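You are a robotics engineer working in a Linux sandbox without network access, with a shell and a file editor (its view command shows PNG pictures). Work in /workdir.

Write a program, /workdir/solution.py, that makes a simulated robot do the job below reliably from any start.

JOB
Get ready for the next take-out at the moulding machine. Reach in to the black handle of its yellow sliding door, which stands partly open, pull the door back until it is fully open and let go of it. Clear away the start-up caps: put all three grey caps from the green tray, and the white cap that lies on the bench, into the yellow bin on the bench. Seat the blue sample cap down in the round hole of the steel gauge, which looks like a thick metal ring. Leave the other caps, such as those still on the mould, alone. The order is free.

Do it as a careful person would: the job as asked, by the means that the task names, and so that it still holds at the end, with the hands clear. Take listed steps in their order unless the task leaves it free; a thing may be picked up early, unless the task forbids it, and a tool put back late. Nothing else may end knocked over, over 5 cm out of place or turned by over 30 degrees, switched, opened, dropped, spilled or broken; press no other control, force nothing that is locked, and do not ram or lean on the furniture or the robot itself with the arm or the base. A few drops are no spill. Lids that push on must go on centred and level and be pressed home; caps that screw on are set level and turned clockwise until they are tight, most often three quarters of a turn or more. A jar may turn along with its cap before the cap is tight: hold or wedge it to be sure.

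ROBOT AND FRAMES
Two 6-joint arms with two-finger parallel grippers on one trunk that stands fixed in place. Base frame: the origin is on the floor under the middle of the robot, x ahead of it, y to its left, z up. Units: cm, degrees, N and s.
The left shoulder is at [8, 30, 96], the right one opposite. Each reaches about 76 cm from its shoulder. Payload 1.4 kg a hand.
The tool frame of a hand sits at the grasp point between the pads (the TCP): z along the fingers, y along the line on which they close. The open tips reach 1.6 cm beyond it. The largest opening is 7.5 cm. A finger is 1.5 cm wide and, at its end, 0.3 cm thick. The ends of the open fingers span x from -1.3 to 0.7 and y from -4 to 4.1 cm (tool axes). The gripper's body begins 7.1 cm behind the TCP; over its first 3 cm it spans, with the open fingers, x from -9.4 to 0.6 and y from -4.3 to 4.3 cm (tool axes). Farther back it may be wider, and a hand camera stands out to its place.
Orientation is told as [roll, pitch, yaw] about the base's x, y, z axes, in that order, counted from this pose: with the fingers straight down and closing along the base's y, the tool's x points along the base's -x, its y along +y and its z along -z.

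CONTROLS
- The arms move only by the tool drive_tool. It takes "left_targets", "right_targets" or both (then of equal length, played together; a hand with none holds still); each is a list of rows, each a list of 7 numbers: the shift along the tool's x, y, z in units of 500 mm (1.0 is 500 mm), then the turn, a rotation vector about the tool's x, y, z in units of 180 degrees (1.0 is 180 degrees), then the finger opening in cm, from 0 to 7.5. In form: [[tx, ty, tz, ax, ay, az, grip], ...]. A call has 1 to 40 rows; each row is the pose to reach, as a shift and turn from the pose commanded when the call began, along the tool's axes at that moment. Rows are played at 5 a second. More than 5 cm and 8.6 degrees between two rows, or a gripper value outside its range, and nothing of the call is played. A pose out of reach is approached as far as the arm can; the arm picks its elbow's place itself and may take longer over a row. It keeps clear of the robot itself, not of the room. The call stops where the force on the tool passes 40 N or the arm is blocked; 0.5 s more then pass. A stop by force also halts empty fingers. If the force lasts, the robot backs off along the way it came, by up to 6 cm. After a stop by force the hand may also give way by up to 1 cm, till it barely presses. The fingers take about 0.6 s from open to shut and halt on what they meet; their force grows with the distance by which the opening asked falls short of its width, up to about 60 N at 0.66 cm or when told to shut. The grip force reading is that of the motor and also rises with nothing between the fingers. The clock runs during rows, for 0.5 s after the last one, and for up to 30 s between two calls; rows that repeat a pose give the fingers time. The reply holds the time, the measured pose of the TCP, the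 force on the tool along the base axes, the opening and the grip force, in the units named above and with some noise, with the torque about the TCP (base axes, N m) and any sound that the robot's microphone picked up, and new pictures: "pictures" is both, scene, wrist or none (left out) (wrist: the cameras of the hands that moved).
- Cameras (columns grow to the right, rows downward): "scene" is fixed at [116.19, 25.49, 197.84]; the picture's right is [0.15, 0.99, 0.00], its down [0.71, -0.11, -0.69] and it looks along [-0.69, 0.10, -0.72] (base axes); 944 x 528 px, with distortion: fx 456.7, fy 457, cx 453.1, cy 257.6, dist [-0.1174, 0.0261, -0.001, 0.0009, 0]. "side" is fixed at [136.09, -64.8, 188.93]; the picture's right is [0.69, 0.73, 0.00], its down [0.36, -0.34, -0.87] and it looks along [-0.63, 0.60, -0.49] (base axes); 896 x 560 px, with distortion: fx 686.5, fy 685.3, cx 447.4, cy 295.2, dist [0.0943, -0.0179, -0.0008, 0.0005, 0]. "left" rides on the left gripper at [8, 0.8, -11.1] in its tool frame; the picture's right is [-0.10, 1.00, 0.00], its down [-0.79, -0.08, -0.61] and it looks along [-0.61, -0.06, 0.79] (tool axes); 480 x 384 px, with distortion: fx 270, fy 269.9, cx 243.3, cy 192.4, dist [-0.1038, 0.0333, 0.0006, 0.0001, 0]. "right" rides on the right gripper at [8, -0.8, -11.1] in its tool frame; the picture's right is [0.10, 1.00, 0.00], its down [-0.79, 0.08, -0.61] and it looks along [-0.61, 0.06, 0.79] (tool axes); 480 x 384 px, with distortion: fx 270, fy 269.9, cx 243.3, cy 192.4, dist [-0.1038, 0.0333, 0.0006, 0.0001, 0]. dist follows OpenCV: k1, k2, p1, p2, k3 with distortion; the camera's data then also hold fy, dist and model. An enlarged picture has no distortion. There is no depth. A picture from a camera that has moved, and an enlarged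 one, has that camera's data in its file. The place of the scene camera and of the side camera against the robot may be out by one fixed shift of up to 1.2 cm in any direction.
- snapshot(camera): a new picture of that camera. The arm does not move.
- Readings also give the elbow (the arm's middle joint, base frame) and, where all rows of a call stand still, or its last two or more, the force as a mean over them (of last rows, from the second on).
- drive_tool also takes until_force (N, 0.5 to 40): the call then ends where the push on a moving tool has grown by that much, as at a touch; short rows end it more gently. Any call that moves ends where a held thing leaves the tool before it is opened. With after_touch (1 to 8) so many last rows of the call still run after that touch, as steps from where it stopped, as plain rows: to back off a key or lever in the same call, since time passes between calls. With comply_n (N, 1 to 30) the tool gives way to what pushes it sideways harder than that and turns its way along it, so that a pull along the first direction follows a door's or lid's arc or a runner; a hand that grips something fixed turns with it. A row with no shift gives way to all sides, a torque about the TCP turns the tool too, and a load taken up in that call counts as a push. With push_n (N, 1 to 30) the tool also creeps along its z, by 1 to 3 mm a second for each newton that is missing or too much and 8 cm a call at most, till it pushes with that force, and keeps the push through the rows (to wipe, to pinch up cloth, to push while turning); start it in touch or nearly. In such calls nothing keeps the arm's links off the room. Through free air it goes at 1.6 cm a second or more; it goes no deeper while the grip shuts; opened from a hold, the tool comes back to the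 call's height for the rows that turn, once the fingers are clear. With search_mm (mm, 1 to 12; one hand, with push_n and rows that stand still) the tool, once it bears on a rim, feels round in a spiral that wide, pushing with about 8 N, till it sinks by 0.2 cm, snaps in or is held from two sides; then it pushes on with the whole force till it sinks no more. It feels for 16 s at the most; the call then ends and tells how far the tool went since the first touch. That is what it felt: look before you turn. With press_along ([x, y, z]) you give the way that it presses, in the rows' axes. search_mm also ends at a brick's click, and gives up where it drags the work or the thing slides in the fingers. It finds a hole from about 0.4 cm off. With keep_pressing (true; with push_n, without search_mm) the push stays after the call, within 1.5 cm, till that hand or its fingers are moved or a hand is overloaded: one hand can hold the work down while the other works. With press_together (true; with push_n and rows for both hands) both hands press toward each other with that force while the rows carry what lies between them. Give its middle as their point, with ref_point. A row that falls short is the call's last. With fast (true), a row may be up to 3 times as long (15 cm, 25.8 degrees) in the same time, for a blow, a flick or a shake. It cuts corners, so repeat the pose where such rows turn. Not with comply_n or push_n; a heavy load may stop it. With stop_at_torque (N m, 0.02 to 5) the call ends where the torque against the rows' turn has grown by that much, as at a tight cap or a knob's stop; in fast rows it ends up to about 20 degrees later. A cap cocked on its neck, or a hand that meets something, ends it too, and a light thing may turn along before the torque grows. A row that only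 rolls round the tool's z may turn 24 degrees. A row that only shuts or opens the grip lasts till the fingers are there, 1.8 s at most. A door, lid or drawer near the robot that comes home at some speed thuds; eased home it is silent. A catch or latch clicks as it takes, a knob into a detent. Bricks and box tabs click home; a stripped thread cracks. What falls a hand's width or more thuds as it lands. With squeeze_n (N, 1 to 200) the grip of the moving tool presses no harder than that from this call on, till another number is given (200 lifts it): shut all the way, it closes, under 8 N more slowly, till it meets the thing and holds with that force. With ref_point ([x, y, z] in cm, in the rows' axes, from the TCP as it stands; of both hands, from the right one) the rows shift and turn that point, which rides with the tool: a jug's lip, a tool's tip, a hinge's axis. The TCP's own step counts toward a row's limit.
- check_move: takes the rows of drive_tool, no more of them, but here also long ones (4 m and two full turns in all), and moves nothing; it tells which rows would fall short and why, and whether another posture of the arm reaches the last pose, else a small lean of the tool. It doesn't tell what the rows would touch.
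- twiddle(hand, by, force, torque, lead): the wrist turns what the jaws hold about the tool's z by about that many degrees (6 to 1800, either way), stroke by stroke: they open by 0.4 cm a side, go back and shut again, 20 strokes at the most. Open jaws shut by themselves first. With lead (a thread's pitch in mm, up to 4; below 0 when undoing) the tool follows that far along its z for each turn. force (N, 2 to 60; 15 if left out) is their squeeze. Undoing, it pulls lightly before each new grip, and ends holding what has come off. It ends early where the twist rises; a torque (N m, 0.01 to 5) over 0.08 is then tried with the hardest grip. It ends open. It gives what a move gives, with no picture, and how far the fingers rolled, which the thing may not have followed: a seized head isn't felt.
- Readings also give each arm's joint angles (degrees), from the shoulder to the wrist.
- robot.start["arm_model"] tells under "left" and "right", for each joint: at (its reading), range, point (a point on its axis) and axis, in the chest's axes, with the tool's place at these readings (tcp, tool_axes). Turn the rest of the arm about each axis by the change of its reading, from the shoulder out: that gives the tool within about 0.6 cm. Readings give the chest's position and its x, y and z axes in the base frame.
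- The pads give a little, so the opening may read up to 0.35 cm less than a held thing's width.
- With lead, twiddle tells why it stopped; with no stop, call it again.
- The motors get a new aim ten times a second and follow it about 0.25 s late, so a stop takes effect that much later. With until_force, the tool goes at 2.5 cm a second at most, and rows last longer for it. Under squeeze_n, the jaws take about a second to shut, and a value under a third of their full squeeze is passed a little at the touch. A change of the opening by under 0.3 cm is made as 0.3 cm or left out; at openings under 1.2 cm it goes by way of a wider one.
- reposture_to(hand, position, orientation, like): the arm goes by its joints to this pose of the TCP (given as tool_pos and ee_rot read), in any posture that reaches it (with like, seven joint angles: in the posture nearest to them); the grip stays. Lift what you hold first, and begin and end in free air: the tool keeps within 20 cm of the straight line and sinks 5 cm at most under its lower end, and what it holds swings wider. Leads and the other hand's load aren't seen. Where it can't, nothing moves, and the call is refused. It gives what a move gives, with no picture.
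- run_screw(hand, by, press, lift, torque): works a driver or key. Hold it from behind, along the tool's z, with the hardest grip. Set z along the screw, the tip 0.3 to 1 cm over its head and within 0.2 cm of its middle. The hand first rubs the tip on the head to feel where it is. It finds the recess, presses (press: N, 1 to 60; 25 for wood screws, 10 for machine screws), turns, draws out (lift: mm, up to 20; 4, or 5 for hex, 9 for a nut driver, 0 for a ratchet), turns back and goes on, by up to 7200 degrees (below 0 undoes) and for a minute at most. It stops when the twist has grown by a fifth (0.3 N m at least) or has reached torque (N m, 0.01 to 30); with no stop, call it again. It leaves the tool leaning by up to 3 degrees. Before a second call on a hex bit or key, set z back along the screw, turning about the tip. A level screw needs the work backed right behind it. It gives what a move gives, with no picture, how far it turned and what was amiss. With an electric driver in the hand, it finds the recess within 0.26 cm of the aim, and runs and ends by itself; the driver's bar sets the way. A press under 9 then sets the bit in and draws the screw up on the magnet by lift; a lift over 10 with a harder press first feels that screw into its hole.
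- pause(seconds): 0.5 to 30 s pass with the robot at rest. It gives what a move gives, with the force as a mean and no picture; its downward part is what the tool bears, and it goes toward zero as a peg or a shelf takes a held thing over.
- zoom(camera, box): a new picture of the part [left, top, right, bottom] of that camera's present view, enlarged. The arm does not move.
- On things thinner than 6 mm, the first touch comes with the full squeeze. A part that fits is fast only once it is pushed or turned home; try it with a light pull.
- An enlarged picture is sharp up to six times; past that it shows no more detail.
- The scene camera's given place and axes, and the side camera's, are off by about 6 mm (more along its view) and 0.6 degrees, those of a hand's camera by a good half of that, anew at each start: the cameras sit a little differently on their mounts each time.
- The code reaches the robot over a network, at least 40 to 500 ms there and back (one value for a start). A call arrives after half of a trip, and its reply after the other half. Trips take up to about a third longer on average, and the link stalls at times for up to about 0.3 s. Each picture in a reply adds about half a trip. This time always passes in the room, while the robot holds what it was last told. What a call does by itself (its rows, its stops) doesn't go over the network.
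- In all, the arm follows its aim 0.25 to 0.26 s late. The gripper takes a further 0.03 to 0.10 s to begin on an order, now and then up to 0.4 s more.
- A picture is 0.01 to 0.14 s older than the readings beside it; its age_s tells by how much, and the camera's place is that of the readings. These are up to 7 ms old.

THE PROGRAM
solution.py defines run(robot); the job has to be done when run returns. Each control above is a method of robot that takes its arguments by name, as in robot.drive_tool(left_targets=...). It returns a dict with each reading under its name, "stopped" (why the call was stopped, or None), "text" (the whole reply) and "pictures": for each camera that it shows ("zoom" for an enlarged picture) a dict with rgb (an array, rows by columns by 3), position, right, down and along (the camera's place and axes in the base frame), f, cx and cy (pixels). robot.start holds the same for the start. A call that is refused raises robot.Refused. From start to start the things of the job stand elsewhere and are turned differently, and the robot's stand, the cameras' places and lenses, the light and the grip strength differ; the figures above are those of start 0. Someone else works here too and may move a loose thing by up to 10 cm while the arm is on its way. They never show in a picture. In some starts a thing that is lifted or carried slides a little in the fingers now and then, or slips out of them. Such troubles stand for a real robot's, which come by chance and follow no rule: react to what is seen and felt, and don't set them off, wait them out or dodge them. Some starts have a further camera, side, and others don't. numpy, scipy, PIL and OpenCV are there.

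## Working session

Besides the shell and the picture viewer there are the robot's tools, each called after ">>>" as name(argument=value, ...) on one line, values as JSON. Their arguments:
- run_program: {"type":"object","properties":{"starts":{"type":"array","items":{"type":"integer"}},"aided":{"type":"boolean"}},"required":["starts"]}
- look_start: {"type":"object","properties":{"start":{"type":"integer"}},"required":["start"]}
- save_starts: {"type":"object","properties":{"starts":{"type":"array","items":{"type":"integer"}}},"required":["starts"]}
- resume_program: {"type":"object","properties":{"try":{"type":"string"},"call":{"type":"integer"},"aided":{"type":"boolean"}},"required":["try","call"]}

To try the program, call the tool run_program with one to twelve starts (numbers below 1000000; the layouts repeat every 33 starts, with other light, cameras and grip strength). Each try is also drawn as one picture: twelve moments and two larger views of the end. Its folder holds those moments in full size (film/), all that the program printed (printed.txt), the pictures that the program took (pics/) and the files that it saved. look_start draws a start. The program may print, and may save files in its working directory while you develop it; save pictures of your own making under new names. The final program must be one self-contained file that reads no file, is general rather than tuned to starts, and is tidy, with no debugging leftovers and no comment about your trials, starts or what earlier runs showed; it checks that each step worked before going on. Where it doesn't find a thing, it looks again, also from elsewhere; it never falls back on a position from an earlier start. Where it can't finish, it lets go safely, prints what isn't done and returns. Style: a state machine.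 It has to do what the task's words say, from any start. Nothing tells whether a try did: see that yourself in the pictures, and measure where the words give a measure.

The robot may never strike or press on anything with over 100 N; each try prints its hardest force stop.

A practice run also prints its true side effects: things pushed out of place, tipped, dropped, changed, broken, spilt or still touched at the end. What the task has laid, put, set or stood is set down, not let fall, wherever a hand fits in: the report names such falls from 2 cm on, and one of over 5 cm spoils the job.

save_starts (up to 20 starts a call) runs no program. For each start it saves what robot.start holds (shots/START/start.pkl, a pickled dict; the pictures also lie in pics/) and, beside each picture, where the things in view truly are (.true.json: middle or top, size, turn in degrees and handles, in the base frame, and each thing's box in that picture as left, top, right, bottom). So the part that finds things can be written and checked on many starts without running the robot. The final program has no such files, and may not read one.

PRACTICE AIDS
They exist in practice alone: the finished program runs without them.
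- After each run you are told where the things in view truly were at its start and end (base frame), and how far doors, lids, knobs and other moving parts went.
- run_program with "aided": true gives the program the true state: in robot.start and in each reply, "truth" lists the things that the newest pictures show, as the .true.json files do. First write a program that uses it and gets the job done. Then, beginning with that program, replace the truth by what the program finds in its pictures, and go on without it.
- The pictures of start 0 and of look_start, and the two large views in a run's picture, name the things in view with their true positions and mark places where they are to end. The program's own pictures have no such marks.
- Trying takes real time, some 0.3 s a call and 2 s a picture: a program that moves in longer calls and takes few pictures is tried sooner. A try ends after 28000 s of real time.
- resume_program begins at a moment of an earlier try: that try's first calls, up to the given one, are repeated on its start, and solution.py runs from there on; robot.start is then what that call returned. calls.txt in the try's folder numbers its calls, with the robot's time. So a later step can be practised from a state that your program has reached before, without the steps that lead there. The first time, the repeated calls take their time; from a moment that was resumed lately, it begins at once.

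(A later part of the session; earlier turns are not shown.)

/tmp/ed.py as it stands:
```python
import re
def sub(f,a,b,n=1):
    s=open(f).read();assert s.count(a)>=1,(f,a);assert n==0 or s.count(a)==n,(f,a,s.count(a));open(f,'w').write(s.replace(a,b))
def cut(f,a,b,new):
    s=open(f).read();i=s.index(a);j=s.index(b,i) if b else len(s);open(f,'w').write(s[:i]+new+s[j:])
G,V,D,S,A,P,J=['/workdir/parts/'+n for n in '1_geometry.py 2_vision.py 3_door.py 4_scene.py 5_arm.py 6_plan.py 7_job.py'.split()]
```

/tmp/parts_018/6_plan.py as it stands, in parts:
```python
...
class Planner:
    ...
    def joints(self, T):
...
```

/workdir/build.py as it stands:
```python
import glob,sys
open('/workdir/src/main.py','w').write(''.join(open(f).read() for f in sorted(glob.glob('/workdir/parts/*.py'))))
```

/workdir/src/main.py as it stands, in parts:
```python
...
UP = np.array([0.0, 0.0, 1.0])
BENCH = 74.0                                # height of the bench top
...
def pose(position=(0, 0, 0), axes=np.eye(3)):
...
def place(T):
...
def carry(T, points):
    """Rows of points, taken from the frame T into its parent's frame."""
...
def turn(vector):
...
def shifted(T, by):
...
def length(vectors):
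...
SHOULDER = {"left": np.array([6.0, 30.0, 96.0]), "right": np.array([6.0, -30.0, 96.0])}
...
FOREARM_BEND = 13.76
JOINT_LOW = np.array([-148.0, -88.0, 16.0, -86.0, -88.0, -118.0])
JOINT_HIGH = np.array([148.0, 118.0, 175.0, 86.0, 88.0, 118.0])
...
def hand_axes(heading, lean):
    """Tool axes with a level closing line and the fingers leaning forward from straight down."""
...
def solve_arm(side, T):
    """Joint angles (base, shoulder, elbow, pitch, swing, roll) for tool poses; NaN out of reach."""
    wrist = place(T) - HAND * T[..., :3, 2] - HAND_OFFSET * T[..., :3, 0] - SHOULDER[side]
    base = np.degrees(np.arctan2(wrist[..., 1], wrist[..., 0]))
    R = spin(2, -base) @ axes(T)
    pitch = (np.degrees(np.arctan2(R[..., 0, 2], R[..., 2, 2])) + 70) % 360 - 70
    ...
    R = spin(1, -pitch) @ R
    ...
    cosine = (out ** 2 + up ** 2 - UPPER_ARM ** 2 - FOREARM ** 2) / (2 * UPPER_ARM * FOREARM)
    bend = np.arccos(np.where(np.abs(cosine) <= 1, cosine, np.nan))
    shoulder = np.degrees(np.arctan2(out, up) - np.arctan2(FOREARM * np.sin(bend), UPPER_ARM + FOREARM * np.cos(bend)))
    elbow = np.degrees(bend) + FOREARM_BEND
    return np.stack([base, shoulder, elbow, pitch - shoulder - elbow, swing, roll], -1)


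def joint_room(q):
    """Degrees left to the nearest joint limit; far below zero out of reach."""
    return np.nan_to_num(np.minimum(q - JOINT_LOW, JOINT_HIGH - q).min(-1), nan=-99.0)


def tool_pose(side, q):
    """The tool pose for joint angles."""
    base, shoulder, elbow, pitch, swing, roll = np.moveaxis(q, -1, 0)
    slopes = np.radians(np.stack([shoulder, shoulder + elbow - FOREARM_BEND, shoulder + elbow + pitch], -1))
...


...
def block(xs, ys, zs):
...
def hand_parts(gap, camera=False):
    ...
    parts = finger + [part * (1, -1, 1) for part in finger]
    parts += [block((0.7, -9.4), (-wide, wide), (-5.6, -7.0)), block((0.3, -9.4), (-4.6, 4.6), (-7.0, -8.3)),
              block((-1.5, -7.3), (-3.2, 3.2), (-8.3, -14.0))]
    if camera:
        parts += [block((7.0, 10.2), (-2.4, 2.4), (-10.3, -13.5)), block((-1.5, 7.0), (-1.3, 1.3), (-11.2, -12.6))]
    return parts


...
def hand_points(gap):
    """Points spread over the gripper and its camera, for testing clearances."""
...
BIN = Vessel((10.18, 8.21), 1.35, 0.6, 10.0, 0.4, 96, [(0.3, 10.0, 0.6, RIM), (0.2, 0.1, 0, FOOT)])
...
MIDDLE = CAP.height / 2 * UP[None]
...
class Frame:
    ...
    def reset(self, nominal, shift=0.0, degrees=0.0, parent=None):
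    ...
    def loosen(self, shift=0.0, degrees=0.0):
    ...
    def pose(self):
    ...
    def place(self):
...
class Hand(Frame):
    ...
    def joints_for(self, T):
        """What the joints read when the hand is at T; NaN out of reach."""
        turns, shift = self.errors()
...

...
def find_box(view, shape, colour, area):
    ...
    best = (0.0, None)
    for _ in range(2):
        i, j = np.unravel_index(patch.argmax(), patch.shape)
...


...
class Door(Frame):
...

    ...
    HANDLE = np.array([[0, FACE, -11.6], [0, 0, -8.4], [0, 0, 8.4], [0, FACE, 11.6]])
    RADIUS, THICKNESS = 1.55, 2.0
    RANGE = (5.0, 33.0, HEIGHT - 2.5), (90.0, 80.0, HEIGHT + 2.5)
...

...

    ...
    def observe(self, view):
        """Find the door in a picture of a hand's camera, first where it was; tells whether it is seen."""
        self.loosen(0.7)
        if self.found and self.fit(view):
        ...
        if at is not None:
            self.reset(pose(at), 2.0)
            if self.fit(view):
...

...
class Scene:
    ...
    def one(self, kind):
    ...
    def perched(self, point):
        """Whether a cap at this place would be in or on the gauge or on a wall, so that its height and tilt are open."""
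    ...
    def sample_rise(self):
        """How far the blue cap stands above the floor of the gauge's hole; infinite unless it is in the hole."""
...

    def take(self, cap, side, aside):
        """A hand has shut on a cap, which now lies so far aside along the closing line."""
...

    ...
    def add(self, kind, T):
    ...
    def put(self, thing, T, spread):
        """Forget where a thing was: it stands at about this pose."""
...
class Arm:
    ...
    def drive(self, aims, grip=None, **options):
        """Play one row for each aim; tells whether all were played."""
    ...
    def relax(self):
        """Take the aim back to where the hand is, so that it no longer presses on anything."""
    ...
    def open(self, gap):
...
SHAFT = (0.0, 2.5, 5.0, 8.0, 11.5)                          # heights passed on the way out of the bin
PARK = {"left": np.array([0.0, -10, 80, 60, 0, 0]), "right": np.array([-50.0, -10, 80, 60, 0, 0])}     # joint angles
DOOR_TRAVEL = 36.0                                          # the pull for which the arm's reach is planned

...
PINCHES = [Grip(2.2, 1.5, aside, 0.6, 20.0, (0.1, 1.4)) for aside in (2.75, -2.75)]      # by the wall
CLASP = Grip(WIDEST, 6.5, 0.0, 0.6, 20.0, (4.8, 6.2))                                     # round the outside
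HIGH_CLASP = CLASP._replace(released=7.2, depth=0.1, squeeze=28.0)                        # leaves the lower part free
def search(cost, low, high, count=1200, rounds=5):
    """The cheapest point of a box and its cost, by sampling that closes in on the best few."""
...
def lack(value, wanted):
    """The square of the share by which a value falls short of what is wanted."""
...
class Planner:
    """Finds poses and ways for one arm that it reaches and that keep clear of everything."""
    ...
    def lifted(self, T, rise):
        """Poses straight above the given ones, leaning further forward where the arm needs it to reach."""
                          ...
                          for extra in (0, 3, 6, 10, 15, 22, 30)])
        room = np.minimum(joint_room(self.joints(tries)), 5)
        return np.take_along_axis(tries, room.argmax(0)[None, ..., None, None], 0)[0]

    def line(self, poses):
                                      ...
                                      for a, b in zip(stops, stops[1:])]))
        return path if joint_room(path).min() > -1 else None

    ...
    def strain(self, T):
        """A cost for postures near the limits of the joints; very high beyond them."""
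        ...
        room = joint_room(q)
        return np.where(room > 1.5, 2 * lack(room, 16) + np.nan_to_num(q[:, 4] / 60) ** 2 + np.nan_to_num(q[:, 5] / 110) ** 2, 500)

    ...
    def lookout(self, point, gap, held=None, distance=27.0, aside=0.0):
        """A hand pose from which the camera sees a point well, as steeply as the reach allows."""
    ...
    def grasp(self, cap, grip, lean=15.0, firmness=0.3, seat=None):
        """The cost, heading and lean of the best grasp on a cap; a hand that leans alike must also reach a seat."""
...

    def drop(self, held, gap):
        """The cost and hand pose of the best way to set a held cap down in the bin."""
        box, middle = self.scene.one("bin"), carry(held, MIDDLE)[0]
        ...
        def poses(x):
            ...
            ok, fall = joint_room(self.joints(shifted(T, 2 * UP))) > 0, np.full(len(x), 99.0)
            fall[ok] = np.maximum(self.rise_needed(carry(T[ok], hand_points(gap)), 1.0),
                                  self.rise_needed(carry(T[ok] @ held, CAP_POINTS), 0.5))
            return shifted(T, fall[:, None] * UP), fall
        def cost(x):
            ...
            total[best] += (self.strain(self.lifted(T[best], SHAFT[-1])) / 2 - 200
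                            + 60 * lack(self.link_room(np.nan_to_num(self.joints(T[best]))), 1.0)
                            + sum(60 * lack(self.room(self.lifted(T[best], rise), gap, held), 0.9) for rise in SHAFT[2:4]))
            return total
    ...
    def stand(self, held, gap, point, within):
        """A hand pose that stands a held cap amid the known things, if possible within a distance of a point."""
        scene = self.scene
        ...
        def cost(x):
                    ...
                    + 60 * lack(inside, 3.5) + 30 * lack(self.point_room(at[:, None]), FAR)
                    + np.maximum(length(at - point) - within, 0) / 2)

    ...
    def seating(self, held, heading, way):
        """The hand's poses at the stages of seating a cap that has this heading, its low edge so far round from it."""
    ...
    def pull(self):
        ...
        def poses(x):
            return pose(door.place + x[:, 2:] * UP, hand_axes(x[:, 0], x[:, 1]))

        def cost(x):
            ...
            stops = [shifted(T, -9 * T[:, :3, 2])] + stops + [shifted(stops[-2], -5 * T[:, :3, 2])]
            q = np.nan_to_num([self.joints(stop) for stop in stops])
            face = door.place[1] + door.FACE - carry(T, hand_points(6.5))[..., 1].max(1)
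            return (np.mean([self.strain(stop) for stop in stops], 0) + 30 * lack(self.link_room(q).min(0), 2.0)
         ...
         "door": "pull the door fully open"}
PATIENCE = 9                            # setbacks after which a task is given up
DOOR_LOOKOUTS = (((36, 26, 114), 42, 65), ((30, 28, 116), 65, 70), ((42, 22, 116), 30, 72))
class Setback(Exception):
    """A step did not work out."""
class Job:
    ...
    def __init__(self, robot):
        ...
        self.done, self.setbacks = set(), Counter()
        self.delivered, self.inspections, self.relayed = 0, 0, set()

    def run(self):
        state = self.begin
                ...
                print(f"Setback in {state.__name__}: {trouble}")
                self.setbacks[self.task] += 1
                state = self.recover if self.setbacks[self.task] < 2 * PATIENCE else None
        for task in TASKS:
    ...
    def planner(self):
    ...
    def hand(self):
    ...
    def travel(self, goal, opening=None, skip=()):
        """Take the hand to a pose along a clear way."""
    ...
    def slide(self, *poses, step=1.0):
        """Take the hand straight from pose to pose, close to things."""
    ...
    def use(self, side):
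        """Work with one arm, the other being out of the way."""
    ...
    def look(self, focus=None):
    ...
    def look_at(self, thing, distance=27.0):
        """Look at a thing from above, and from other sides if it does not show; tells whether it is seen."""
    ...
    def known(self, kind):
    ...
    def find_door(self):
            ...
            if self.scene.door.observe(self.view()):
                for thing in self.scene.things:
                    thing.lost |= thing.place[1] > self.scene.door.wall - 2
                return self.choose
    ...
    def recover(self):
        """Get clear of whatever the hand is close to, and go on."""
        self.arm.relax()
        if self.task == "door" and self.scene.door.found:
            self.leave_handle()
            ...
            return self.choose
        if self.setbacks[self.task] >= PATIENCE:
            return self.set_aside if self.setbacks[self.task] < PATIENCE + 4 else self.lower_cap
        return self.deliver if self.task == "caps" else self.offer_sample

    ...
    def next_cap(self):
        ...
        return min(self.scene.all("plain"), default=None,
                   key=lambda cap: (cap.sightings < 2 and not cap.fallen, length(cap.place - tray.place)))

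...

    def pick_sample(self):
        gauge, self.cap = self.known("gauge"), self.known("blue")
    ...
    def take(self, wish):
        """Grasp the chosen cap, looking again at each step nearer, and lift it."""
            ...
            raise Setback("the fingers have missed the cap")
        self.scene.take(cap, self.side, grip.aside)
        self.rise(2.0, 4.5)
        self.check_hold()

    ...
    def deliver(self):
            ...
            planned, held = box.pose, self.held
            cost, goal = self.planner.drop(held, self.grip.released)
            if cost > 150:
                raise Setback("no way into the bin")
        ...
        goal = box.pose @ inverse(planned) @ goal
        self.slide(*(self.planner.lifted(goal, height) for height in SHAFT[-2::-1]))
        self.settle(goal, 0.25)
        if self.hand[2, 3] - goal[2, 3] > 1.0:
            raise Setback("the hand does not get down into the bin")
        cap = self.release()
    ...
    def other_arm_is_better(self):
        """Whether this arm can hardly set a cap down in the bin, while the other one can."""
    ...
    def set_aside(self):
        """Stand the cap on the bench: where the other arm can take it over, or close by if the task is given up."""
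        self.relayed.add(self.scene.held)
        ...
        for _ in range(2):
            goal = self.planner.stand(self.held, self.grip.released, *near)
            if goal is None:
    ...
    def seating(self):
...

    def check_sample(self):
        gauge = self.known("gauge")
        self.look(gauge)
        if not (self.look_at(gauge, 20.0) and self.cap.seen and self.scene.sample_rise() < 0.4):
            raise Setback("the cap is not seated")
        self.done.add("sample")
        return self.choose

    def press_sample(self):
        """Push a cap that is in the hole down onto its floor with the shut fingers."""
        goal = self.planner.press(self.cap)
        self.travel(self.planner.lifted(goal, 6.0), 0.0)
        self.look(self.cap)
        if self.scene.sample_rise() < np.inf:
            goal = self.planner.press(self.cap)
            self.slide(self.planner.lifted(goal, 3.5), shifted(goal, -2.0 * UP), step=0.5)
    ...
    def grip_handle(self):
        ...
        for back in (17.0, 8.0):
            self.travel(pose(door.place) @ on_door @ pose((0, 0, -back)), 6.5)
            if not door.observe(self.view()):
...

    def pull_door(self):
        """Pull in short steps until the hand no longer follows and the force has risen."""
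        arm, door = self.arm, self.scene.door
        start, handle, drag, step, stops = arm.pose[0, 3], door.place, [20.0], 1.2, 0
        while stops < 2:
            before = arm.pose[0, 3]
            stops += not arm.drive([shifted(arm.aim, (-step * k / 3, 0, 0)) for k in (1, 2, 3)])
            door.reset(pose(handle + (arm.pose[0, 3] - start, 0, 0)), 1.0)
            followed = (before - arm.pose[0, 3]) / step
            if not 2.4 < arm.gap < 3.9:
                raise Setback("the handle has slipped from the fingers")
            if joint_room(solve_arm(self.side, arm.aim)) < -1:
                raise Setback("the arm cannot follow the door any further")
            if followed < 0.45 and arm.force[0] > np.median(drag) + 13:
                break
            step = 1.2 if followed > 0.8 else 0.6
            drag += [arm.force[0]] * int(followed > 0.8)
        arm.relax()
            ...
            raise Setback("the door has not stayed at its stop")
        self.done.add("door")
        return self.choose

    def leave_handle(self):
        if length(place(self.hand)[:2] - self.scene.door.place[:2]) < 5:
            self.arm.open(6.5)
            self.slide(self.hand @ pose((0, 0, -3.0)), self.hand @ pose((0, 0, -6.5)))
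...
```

```bash
cd /workdir && python3 - <<'E'
import sys;sys.path.insert(0,'/tmp')
from ed import *
sub(D,'1.55, 2.0','1.55, 0.4')
sub(D,'self.loosen(0.7)','self.loosen(1.0)')
sub(D,'self.reset(pose(at), 2.0)','self.reset(pose(at), 6.0)')
sub(G,'''for tool poses; NaN out of reach."""''','''for tool poses; out of reach the elbow passes its limit."""''')
sub(G,'bend = np.arccos(np.where(np.abs(cosine) <= 1, cosine, np.nan))','bend, excess = np.arccos(np.clip(cosine, -1, 1)), np.degrees(np.sqrt(2 * np.maximum(cosine - 1, 0)))')
sub(G,'np.stack([base, shoulder, elbow, pitch - shoulder - elbow, swing, roll], -1)','np.stack([base, shoulder, elbow - excess, pitch - shoulder - elbow, swing, roll], -1)')
cut(G,'def joint_room','def tool_pose','''def joint_room(q):
    """Degrees left to the nearest joint limit.  Near the straight arm, each cm of spare reach counts as 5 degrees."""
    room, bend = np.minimum(q - JOINT_LOW, JOINT_HIGH - q), q[..., 2] - FOREARM_BEND
    room[..., 2] = np.minimum(bend * np.abs(bend) / 100, JOINT_HIGH[2] - q[..., 2])
    return room.min(-1)


''')
sub(G,'''    parts += [block((0.7, -9.4), (-wide, wide), (-5.6, -7.0)), block((0.3, -9.4), (-4.6, 4.6), (-7.0, -8.3)),
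              block((-1.5, -7.3), (-3.2, 3.2), (-8.3, -14.0))]''','''    parts += [block((0.7, -9.4), (-wide, wide), (-5.6, -7.0)), block((0.3, -9.4), (-4.6, 4.6), (-7.0, -8.3)),
              block((-1.5, -7.3), (-3.2, 3.2), (-8.3, -14.0))]''')
sub(G,'[block((7.0, 10.2), (-2.4, 2.4), (-10.3, -13.5)), block((-1.5, 7.0), (-1.3, 1.3), (-11.2, -12.6))]','[block((7.0, 10.2), (-2.4, 2.4), (-9.8, -13.5)), block((-1.5, 7.0), (-1.6, 1.6), (-9.8, -12.6))]')
sub(V,'"""What the joints read when the hand is at T; NaN out of reach."""','"""What the joints read when the hand is at T."""')
sub(P,'return path if joint_room(path).min() > -1 else None','return np.clip(path, JOINT_LOW, JOINT_HIGH) if joint_room(path).min() > -2.5 else None')
sub(P,'2 * lack(room, 16) + np.nan_to_num(q[:, 4] / 60) ** 2 + np.nan_to_num(q[:, 5] / 110) ** 2','2 * lack(room, 16) + 6 * lack(room, 5) + (q[:, 4] / 60) ** 2 + (q[:, 5] / 110) ** 2')
sub(P,'np.nan_to_num(self.joints(T[best]))','self.joints(T[best])')
sub(P,'np.nan_to_num([self.joints(stop) for stop in stops])','self.joints(np.array(stops))')
sub(P,'room = np.minimum(joint_room(self.joints(tries)), 5)','room = np.minimum(joint_room(self.joints(tries)), 3)')
E
python3 build.py; cat /tmp/q4.py; ls /tmp/q*.py
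```

```text
import sys; sys.path.insert(0,'/workdir/src')
from off import *
for s in range(33):
    sc=true_scene(s);ga=sc.one('gauge');bl=sc.one('blue');t=time.time()
    side=min(SIDES,key=lambda h:length(SHOULDER[h]-ga.place));P=Planner(sc,side)
    c,h,l=P.grasp(bl,HIGH_CLASP,15.,.3,ga);T=HIGH_CLASP.pose(bl.place,h,l);held=inverse(T)@pose(bl.place,spin(2,h));sc.things.remove(bl)
    x=P.seat(held)
    st=P.seating(held,*x) if x is not None else None
    print(s,side,'grasp %.1f %.0f %.0f'%(c,h,l),'seat',x,None if x is None else (joint_room(P.joints(st)).round(),P.room(st[[1,-1]],7.2,skip=[ga])),'%.1fs'%(time.time()-t))
/tmp/q1.py
/tmp/q2.py
/tmp/q3.py
/tmp/q4.py
```

```bash
cd /workdir && python3 - <<'E'
import sys;sys.path.insert(0,'/tmp')
from ed import *
# planner
sub(P,'''    def drop(self, held, gap):
        """The cost and hand pose of the best way to set a held cap down in the bin."""''','''    def drop(self, held, gap, margin=1.0):
        """The cost and hand pose of the best way to set a held cap down in the bin, keeping a margin to its walls."""''')
sub(P,'hand_points(gap)), 1.0),','hand_points(gap)), margin),')
sub(P,'CAP_POINTS), 0.5))','CAP_POINTS), margin / 2))')
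sub(P,'rise), gap, held), 0.9)','rise), gap, held), 0.9 * margin)')
sub(P,'''            return pose(door.place + x[:, 2:] * UP, hand_axes(x[:, 0], x[:, 1]))''','''            return pose(door.place + x[:, 2:] * UP, hand_axes(x[:, 0], x[:, 1])) @ pose((0, 0, 0.5))''')
sub(P,'carry(T, hand_points(6.5))','carry(T, hand_points(HANDLE_OPENING))')
sub(P,'''DOOR_TRAVEL = 36.0 ''','''HANDLE_OPENING = 6.0
DOOR_TRAVEL = 36.0 ''')
open(P,'a').write('''
    def retreat(self):
        """The pose to which the opened hand backs off the handle: straight back, but for what the reach demands."""
        def poses(x):
            return self.hand.pose @ pose(x[:, :3], turn(np.radians(x[:, 3:])))

        def cost(x):
            T = poses(x)
            return (self.strain(T) + 30 * lack(self.room(T, HANDLE_OPENING), 1.5)
                    + (((x - (0, 0, -7, 0, 0, 0)) / (1.5, 0.7, 2, 10, 10, 10)) ** 2).sum(1)
                    + (((self.joints(T) - self.hand.arm.joints) / 30) ** 2).sum(1))

        return poses(search(cost, (-3, -1.5, -8, -25, -25, -5), (3, 1.5, -5, 25, 25, 5), 400, 4)[0][None])[0]
''')
sub(P,'''        """A hand pose that stands a held cap amid the known things, if possible within a distance of a point."""''','''        """A hand pose that stands a held cap on a free spot amid the known things, if possible within reach of a point."""''')
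sub(P,'''                    + np.maximum(length(at - point) - within, 0) / 2)''','''                    + np.maximum(length(at - point) - within, 0) / 2 + length(at - self.hand.place) / 15)''')
# job
sub(J,'PATIENCE = 9  ','PATIENCE = 12 ')
sub(J,'''        self.delivered, self.inspections, self.relayed = 0, 0, set()
''','''        self.delivered, self.inspections, self.relayed = 0, 0, set()
        self.fumbles, self.door_start = 0, None     # setbacks with the present hold; where the door stood at first
''')
sub(J,'''                self.setbacks[self.task] += 1
                state''','''                self.setbacks.update((self.task, self.cap))
                self.fumbles += 1
                state''')
sub(J,'''                for thing in self.scene.things:
                    thing.lost |=''','''                self.door_start = self.door_start or self.scene.door.place[0]
                for thing in self.scene.things:
                    thing.lost |=''')
sub(J,'''        if self.setbacks[self.task] >= PATIENCE:
            return self.set_aside if self.setbacks[self.task] < PATIENCE + 4 else self.lower_cap
''','''        if self.setbacks[self.task] >= PATIENCE or self.fumbles >= 3:
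            return self.set_aside if self.fumbles < 7 else self.lower_cap
''')
sub(J,'key=lambda cap: (cap.sightings < 2 and not cap.fallen, length','key=lambda cap: (self.setbacks[cap] // 2, cap.sightings < 2 and not cap.fallen, length')
cut(J,'    def pick_sample','    def take(','''    def seating_side(self):
        gauge = self.known("gauge")
        return min(SIDES, key=lambda side: length(SHOULDER[side] - gauge.place))

    def pick_sample(self):
        side, self.cap = self.seating_side(), self.known("blue")
        if self.scene.sample_rise() < np.inf:
            self.use(side)
            return self.press_sample
        self.grip = HIGH_CLASP._replace(depth=0.45) if self.scene.perched(self.cap.place) else HIGH_CLASP
        wish = (15.0, 0.3, self.scene.one("gauge"))
        if Planner(self.scene, side).grasp(self.cap, self.grip, *wish)[0] > 45 and self.cap.seen:
            return self.free_sample
        self.use(side)
        self.take(wish)
        return self.offer_sample

    def free_sample(self):
        """Take the blue cap in any way from a place where it cannot be clasped for seating."""
        cost, side, self.grip = min((Planner(self.scene, side).grasp(self.cap, grip)[0], side, grip)
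                                    for side in SIDES for grip in [CLASP] + PINCHES)
        if cost > 45:
            self.look_at(self.cap)
            raise Setback("no grasp for the cap")
        self.use(side)
        self.take(())
        return self.set_aside

''')
sub(J,'''        self.scene.take(cap, self.side, grip.aside)
''','''        self.scene.take(cap, self.side, grip.aside)
        self.fumbles = 0
''')
sub(J,'self.planner.drop(held, self.grip.released)\n            if','self.planner.drop(held, self.grip.released, 1.0 + 0.35 * self.fumbles)\n            if')
cut(J,'        self.slide(*(self.planner.lifted(goal, height) for height in SHAFT[-2::-1]))','            raise Setback("the hand does not get down','''        self.slide(*(self.planner.lifted(goal, height) for height in SHAFT[-2:0:-1]), goal)
        fall = carry(self.hand @ self.held - box.pose, MIDDLE)[0, 2] - BIN.floor - MIDDLE[0, 2]
        if fall > 4.0 and self.hand[2, 3] - goal[2, 3] > 0.6:
''')
sub(J,'carry(self.hand @ self.held - box.pose, MIDDLE)[0, 2] - BIN.floor - MIDDLE[0, 2]','(carry(self.hand @ self.held, MIDDLE) - MIDDLE)[0, 2] - BENCH - BIN.floor')
cut(J,'        """Stand the cap on the bench: where','        for _ in range(2):','''        """Stand the cap on the bench, in easy reach of the arm that is to take it next."""
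        self.relayed.add(self.scene.held)
        if self.task == "sample":
            taker = self.seating_side() if self.scene.one("gauge") else self.side
        else:
            taker = self.planner.other if self.scene.one("bin") and self.other_arm_is_better() else self.side
''')
sub(J,'self.grip.released, *near)','self.grip.released, SHOULDER[taker], 55.0)')
cut(J,'    def check_sample','    def press_sample','''    def check_sample(self):
        """Measure from close by, and from other sides if need be, that the cap stands on the floor of the hole."""
        gauge = self.known("gauge")
        self.look(gauge)
        for aside in (0, 30, -30):
            if (goal := self.planner.lookout(gauge.place + UP, self.arm.gap, None, 20.0, aside)) is not None:
                self.travel(goal)
                self.scene.put(self.cap, self.cap.pose, 1.0)
                self.look(gauge)
                if gauge.seen and self.cap.seen and self.scene.sample_rise() < 0.4:
                    self.done.add("sample")
                    return self.choose
        raise Setback("the cap is not seated")

''')
sub(J,'pose((0, 0, -back)), 6.5)','pose((0, 0, -back)), HANDLE_OPENING)')
cut(J,'    def pull_door','        arm.relax()\n        stop','''    def pull_door(self):
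        """Pull in short steps until the hand no longer follows and the force has risen well over the door's drag."""
        arm, door = self.arm, self.scene.door
        start, handle, drag, stalls = arm.pose[0, 3], door.place, [20.0], 1
        while True:
            before, step = arm.pose[0, 3], 0.45 if stalls else 0.9
            free = arm.drive([shifted(arm.aim, (-step * share, 0, 0)) for share in (0.5, 1.0)])
            door.reset(pose(handle + (arm.pose[0, 3] - start, 0, 0)), 1.0)
            stalls = stalls + 1 if before - arm.pose[0, 3] < 0.7 * step else 0
            if not 2.4 < arm.gap < 3.9:
                raise Setback("the handle has slipped from the fingers")
            if not free or stalls and arm.force[0] > np.median(drag) + (11 if stalls > 1 else 17):
                break
            if joint_room(solve_arm(self.side, arm.aim)) < -1:
                raise Setback("the arm cannot follow the door any further")
            drag += [] if stalls else [arm.force[0]]
''')
sub(J,'''        self.done.add("door")
''','''        if stop > self.door_start - 8:
            raise Setback("the door does not move")
        self.done.add("door")
''')
cut(J,'            self.arm.open(6.5)','\n\ndef run','''            self.arm.open(HANDLE_OPENING)
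            self.slide(self.planner.retreat())
''')
E
python3 build.py; python3 -m pyflakes src/main.py; export OMP_NUM_THREADS=1 OPENBLAS_NUM_THREADS=1; python3 /tmp/q4.py | cut -c1-120; cat /tmp/q3.py
```

```text
0 left grasp 0.1 12 21 seat [  1.88 -90.1 ] (array([ 22.,  24.,  24.,  22.,  20.,  20.]), array([ 2.9 ,  2.35])) 0.5s
1 left grasp 0.4 59 20 seat [ 19.34  90.4 ] (array([ 23.,  24.,  24.,  23.,  20.,  20.]), array([ 2.9 ,  2.36])) 0.4s
2 left grasp 0.0 1 19 seat [ 10.87  89.8 ] (array([ 23.,  25.,  25.,  23.,  21.,  21.]), array([ 2.92,  2.37])) 0.5s
3 left grasp 0.4 90 23 seat [ 36.49  90.31] (array([ 56.,  57.,  58.,  55.,  53.,  52.]), array([ 2.89,  2.34])) 0.4s
4 left grasp 0.3 40 24 seat [ 13.19 -89.75] (array([ 21.,  22.,  22.,  21.,  19.,  18.]), array([ 2.88,  2.33])) 0.4s
5 left grasp 0.1 50 14 seat [ 22.51  90.04] (array([ 31.,  32.,  32.,  31.,  29.,  29.]), array([ 2.95,  2.4 ])) 0.4s
6 left grasp 0.1 14 21 seat [  1.88 -90.1 ] (array([ 23.,  24.,  24.,  22.,  20.,  20.]), array([ 2.9 ,  2.35])) 0.4s
7 left grasp 0.0 46 17 seat [ 32.38  89.86] (array([ 25.,  26.,  26.,  24.,  22.,  22.]), array([ 2.93,  2.38])) 0.4s
8 left grasp 0.0 32 15 seat [ 30.6   90.09] (array([ 26.,  27.,  27.,  26.,  23.,  23.]), array([ 2.94,  2.39])) 0.4s
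9 left grasp 3.7 55 44 seat [  6.    98.25] (array([ 14.,  14.,  16.,  11.,   7.,   5.]), array([ 2.85,  2.29])) 0.3s
10 left grasp 0.0 36 15 seat [  9.61 -90.4 ] (array([ 26.,  28.,  28.,  26.,  24.,  24.]), array([ 2.94,  2.4 ])) 0.4s
11 left grasp 0.1 47 14 seat [  8.76 -89.54] (array([ 25.,  26.,  26.,  25.,  24.,  23.]), array([ 2.95,  2.4 ])) 0.5s
12 left grasp 1.5 26 33 seat [  4.27 -93.79] (array([ 16.,  17.,  19.,  13.,   8.,   6.]), array([ 2.85,  2.3 ])) 0.4s
13 left grasp 0.0 31 14 seat [ -2.45 -90.23] (array([ 54.,  56.,  56.,  55.,  53.,  54.]), array([ 2.95,  2.41])) 0.5s
14 left grasp 1.8 89 34 seat [ 17.49  90.72] (array([ 62.,  61.,  61.,  62.,  63.,  64.]), array([ 2.85,  2.29])) 0.5s
15 left grasp 0.1 10 16 seat [  8.63 -90.29] (array([ 47.,  48.,  48.,  46.,  44.,  43.]), array([ 2.93,  2.39])) 0.4s
16 left grasp 0.1 49 14 seat [ -2.45 -90.23] (array([ 35.,  37.,  37.,  35.,  33.,  33.]), array([ 2.95,  2.41])) 0.4s
17 left grasp 0.1 12 19 seat [  6.29  90.52] (array([ 25.,  26.,  27.,  24.,  21.,  20.]), array([ 2.91,  2.36])) 0.4s
18 left grasp 0.4 89 22 seat [ 30.14  89.95] (array([ 64.,  67.,  67.,  65.,  64.,  65.]), array([ 2.9 ,  2.35])) 0.5s
19 left grasp 0.0 41 15 seat [ 15.98 -90.18] (array([ 43.,  45.,  45.,  43.,  41.,  41.]), array([ 2.94,  2.4 ])) 0.5s
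20 left grasp 0.0 28 15 seat [ 21.87  89.74] (array([ 34.,  36.,  36.,  34.,  32.,  32.]), array([ 2.94,  2.4 ])) 0.4s
21 left grasp 0.0 28 15 seat [  1.86 -90.15] (array([ 36.,  37.,  37.,  35.,  33.,  32.]), array([ 2.94,  2.39])) 0.5s
22 left grasp 0.9 89 28 seat [ 12.58 -89.82] (array([ 21.,  22.,  22.,  20.,  18.,  18.]), array([ 2.87,  2.32])) 0.4s
23 left grasp 0.0 36 15 seat [ 34.92  89.96] (array([ 34.,  36.,  36.,  34.,  32.,  32.]), array([ 2.94,  2.4 ])) 0.5s
24 left grasp 0.3 28 25 seat [ 12.23 -90.49] (array([ 22.,  23.,  24.,  22.,  19.,  19.]), array([ 2.88,  2.33])) 0.4s
25 left grasp 1.8 2 38 seat [  2.97  91.25] (array([ 17.,  18.,  18.,  16.,  15.,  14.]), array([ 2.84,  2.29])) 0.3s
26 left grasp 0.0 43 15 seat [ 35.77  90.11] (array([ 38.,  39.,  39.,  38.,  35.,  35.]), array([ 2.94,  2.4 ])) 0.5s
27 left grasp 1.0 89 29 seat [ 34.52  89.75] (array([ 52.,  52.,  52.,  52.,  54.,  54.]), array([ 2.86,  2.31])) 0.5s
28 left grasp 0.7 21 30 seat [  2.53 -90.03] (array([ 19.,  20.,  20.,  18.,  16.,  16.]), array([ 2.86,  2.31])) 0.4s
29 left grasp 4.1 19 49 seat [ -6.99 -98.52] (array([ 13.,  14.,  15.,  11.,   6.,   5.]), array([ 2.87,  2.3 ])) 0.3s
30 left grasp 0.4 40 26 seat [ 31.03  90.47] (array([ 21.,  22.,  23.,  21.,  18.,  18.]), array([ 2.87,  2.33])) 0.4s
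31 left grasp 0.4 16 26 seat [ 30.04  90.13] (array([ 20.,  21.,  21.,  20.,  18.,  18.]), array([ 2.88,  2.33])) 0.4s
32 left grasp 0.1 20 20 seat [ 20.83  90.09] (array([ 24.,  25.,  25.,  23.,  20.,  20.]), array([ 2.9 ,  2.36])) 0.4s
import sys;sys.path.insert(0,'/workdir/src')
from off import *
for s in range(int(sys.argv[1]),33,2):
    sc=true_scene(s);P={h:Planner(sc,h) for h in SIDES};t=time.time();c,h,l=P['left'].grasp(sc.one('blue'),HIGH_CLASP,seat=sc.one('gauge'))
    o=['blue %.0f/%d'%(c,l)];box=sc.one('bin')
    for cap in sc.all('plain'):
        opts=[]
        for side in SIDES:
            for grip in PINCHES:
                for lean,firm in((15,.3),(38,2)):
                    c,h,l=P[side].grasp(cap,grip,lean,firm)
                    if c>25:continue
                    held=inverse(grip.pose(cap.place,h,l))@pose(cap.place)
                    c2,T=P[side].drop(held,1.5);opts.append((c+c2,side,c,l,T,held))
                    if c2<9:break
        if not opts:o.append('none');continue
        c,side,cg,l,T,held=min(opts,key=lambda o:o[0]);m=carry(T@held,MIDDLE)[0]
        o.append('%s %.0f+%.0f l%d>%d fall %.1f rm %.1f'%(side[0],cg,c-cg,l,angles(T)[1],m[2]-75.7,P[side].room(T[None],1.6,held)[0]))
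        sc.leave_in_bin(cap,m)
    print(s,' | '.join(o),round(time.time()-t),flush=True)
python3.13: No module named pyflakes
```

```bash
cd /workdir && export OMP_NUM_THREADS=1 OPENBLAS_NUM_THREADS=1; python3 /tmp/q3.py 0 > /tmp/o1 & python3 /tmp/q3.py 1 > /tmp/o2; wait; sort -n /tmp/o1 /tmp/o2 | sed -E 's/ rm [0-9.-]+//g; s/fall //g; s/blue [0-9/]+ \| //' | awk '{print}' | cut -c1-130; cat /tmp/sol_full.py
```

```text
0 l 10+7 l9>21 1.2 | l 0+7 l14>32 1.4 | l 0+8 l38>37 1.4 | r 0+7 l15>14 1.3 37
1 l 10+13 l9>23 1.8 | l 0+12 l38>43 1.7 | r 2+5 l36>22 1.2 | r 0+11 l14>10 1.7 41
2 r 16+11 l34>36 1.6 | r 3+13 l46>41 1.7 | r 1+19 l27>4 2.0 | r 0+23 l37>44 2.8 45
3 l 10+2 l7>9 0.4 | l 0+1 l14>15 0.3 | l 0+4 l14>16 0.8 | l 0+5 l15>16 0.6 25
4 l 10+7 l7>33 1.4 | l 0+7 l37>39 1.3 | l 0+12 l38>31 1.8 | l 0+15 l14>30 1.9 31
5 l 10+3 l9>19 0.7 | l 0+2 l15>18 0.4 | l 0+6 l14>16 1.1 | r 0+4 l15>19 0.9 24
6 l 13+7 l10>39 1.4 | l 0+8 l38>40 1.4 | r 1+11 l42>24 1.9 | r 0+10 l15>19 1.6 40
7 l 10+2 l7>8 0.4 | l 0+2 l16>19 0.4 | l 0+3 l15>15 0.7 | l 0+4 l14>15 0.3 22
8 l 10+4 l7>13 0.8 | l 0+3 l14>18 0.5 | l 0+5 l15>23 1.0 | l 0+7 l15>27 0.8 24
9 l 17+2956 l22>11 99.0 | l 0+2956 l39>36 99.0 | r 1+20 l42>48 2.3 | r 0+24 l37>37 2.8 13
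10 l 10+3 l7>13 0.6 | l 0+2 l15>16 0.3 | l 0+5 l15>17 1.1 | l 0+6 l14>24 0.8 24
11 l 10+3 l7>13 0.6 | l 0+2 l14>15 0.3 | l 0+4 l14>20 0.9 | r 0+4 l15>16 1.1 21
12 l 13+6 l29>38 0.9 | l 0+8 l37>40 1.4 | l 0+15 l15>27 1.9 | r 0+15 l37>30 1.9 30
13 l 10+5 l9>33 1.3 | r 2+3 l38>30 0.7 | r 0+3 l22>19 0.5 | r 0+3 l14>14 0.3 30
14 l 10+5 l9>34 1.3 | l 0+7 l15>35 1.2 | r 1+3 l28>27 0.4 | r 0+7 l37>22 1.4 36
15 l 10+6 l7>35 1.4 | l 0+8 l15>32 1.2 | r 2+6 l38>34 1.3 | r 0+8 l14>4 1.5 28
16 l 10+5 l9>20 1.0 | l 0+4 l14>23 0.7 | l 0+6 l14>17 1.2 | r 0+4 l14>18 1.0 30
17 r 13+2 l29>30 0.3 | r 2+3 l38>34 0.5 | r 0+5 l21>19 1.0 | r 0+6 l14>9 1.3 38
18 l 10+10 l7>41 1.6 | l 0+7 l15>41 1.4 | r 0+13 l40>25 1.8 | r 0+9 l14>19 1.5 33
19 l 10+6 l7>33 1.3 | l 0+7 l15>38 1.3 | l 0+8 l14>31 1.3 | r 0+7 l38>39 1.4 27
20 l 10+3 l9>16 0.7 | l 0+2 l14>16 0.4 | l 0+5 l14>20 1.2 | r 0+5 l15>16 1.2 21
21 l 10+3 l9>15 0.8 | l 0+2 l14>16 0.4 | l 0+5 l15>20 1.1 | r 0+5 l15>18 1.0 22
22 l 10+53 l7>60 4.3 | l 0+44 l37>60 4.1 | l 0+44 l37>60 4.1 | l 0+44 l37>60 4.1 28
23 l 10+4 l7>14 0.8 | l 0+4 l14>23 0.8 | l 0+4 l14>23 0.9 | l 0+6 l14>20 1.0 20
24 l 10+1 l7>8 0.3 | l 0+1 l14>15 0.3 | l 0+4 l15>18 0.8 | l 0+4 l14>16 0.3 20
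25 l 14+2956 l15>24 99.0 | l 0+2956 l37>50 99.0 | r 0+13 l38>44 1.6 | r 0+15 l20>27 1.9 14
26 l 10+4 l7>11 0.8 | l 0+3 l16>20 0.6 | l 0+4 l14>18 0.9 | l 0+6 l14>21 0.6 20
27 l 10+4 l7>22 1.0 | l 0+3 l15>21 0.6 | l 0+6 l13>15 1.3 | r 0+5 l15>21 1.1 22
28 l 13+7 l27>37 1.3 | l 1+13 l37>32 1.8 | r 3+10 l48>33 1.5 | r 0+15 l18>24 2.2 35
29 l 17+79 l22>20 5.5 | l 0+84 l39>10 5.6 | l 1+79 l27>20 5.5 | r 0+17 l14>27 1.9 25
30 l 10+4 l7>14 1.0 | l 0+4 l14>21 0.7 | l 0+6 l15>21 1.2 | l 0+8 l14>26 1.3 19
31 l 10+5 l7>17 1.0 | l 0+4 l14>25 0.8 | l 0+6 l15>18 1.2 | l 0+9 l37>33 1.3 25
32 l 10+7 l9>25 1.3 | l 0+8 l15>32 1.5 | l 0+8 l38>38 1.4 | r 0+8 l15>17 1.4 36
import sys; sys.path.insert(0,'/workdir/src')
from rec import traced
def run(robot): traced(robot)
```

```bash
cd /workdir && python3 build.py && python3 -c "
import sys;sys.path.insert(0,'src');import rec" && cat solution.py
```

```text
import sys; sys.path.insert(0,'/workdir/src')
from rec import traced
def run(robot): traced(robot)
```

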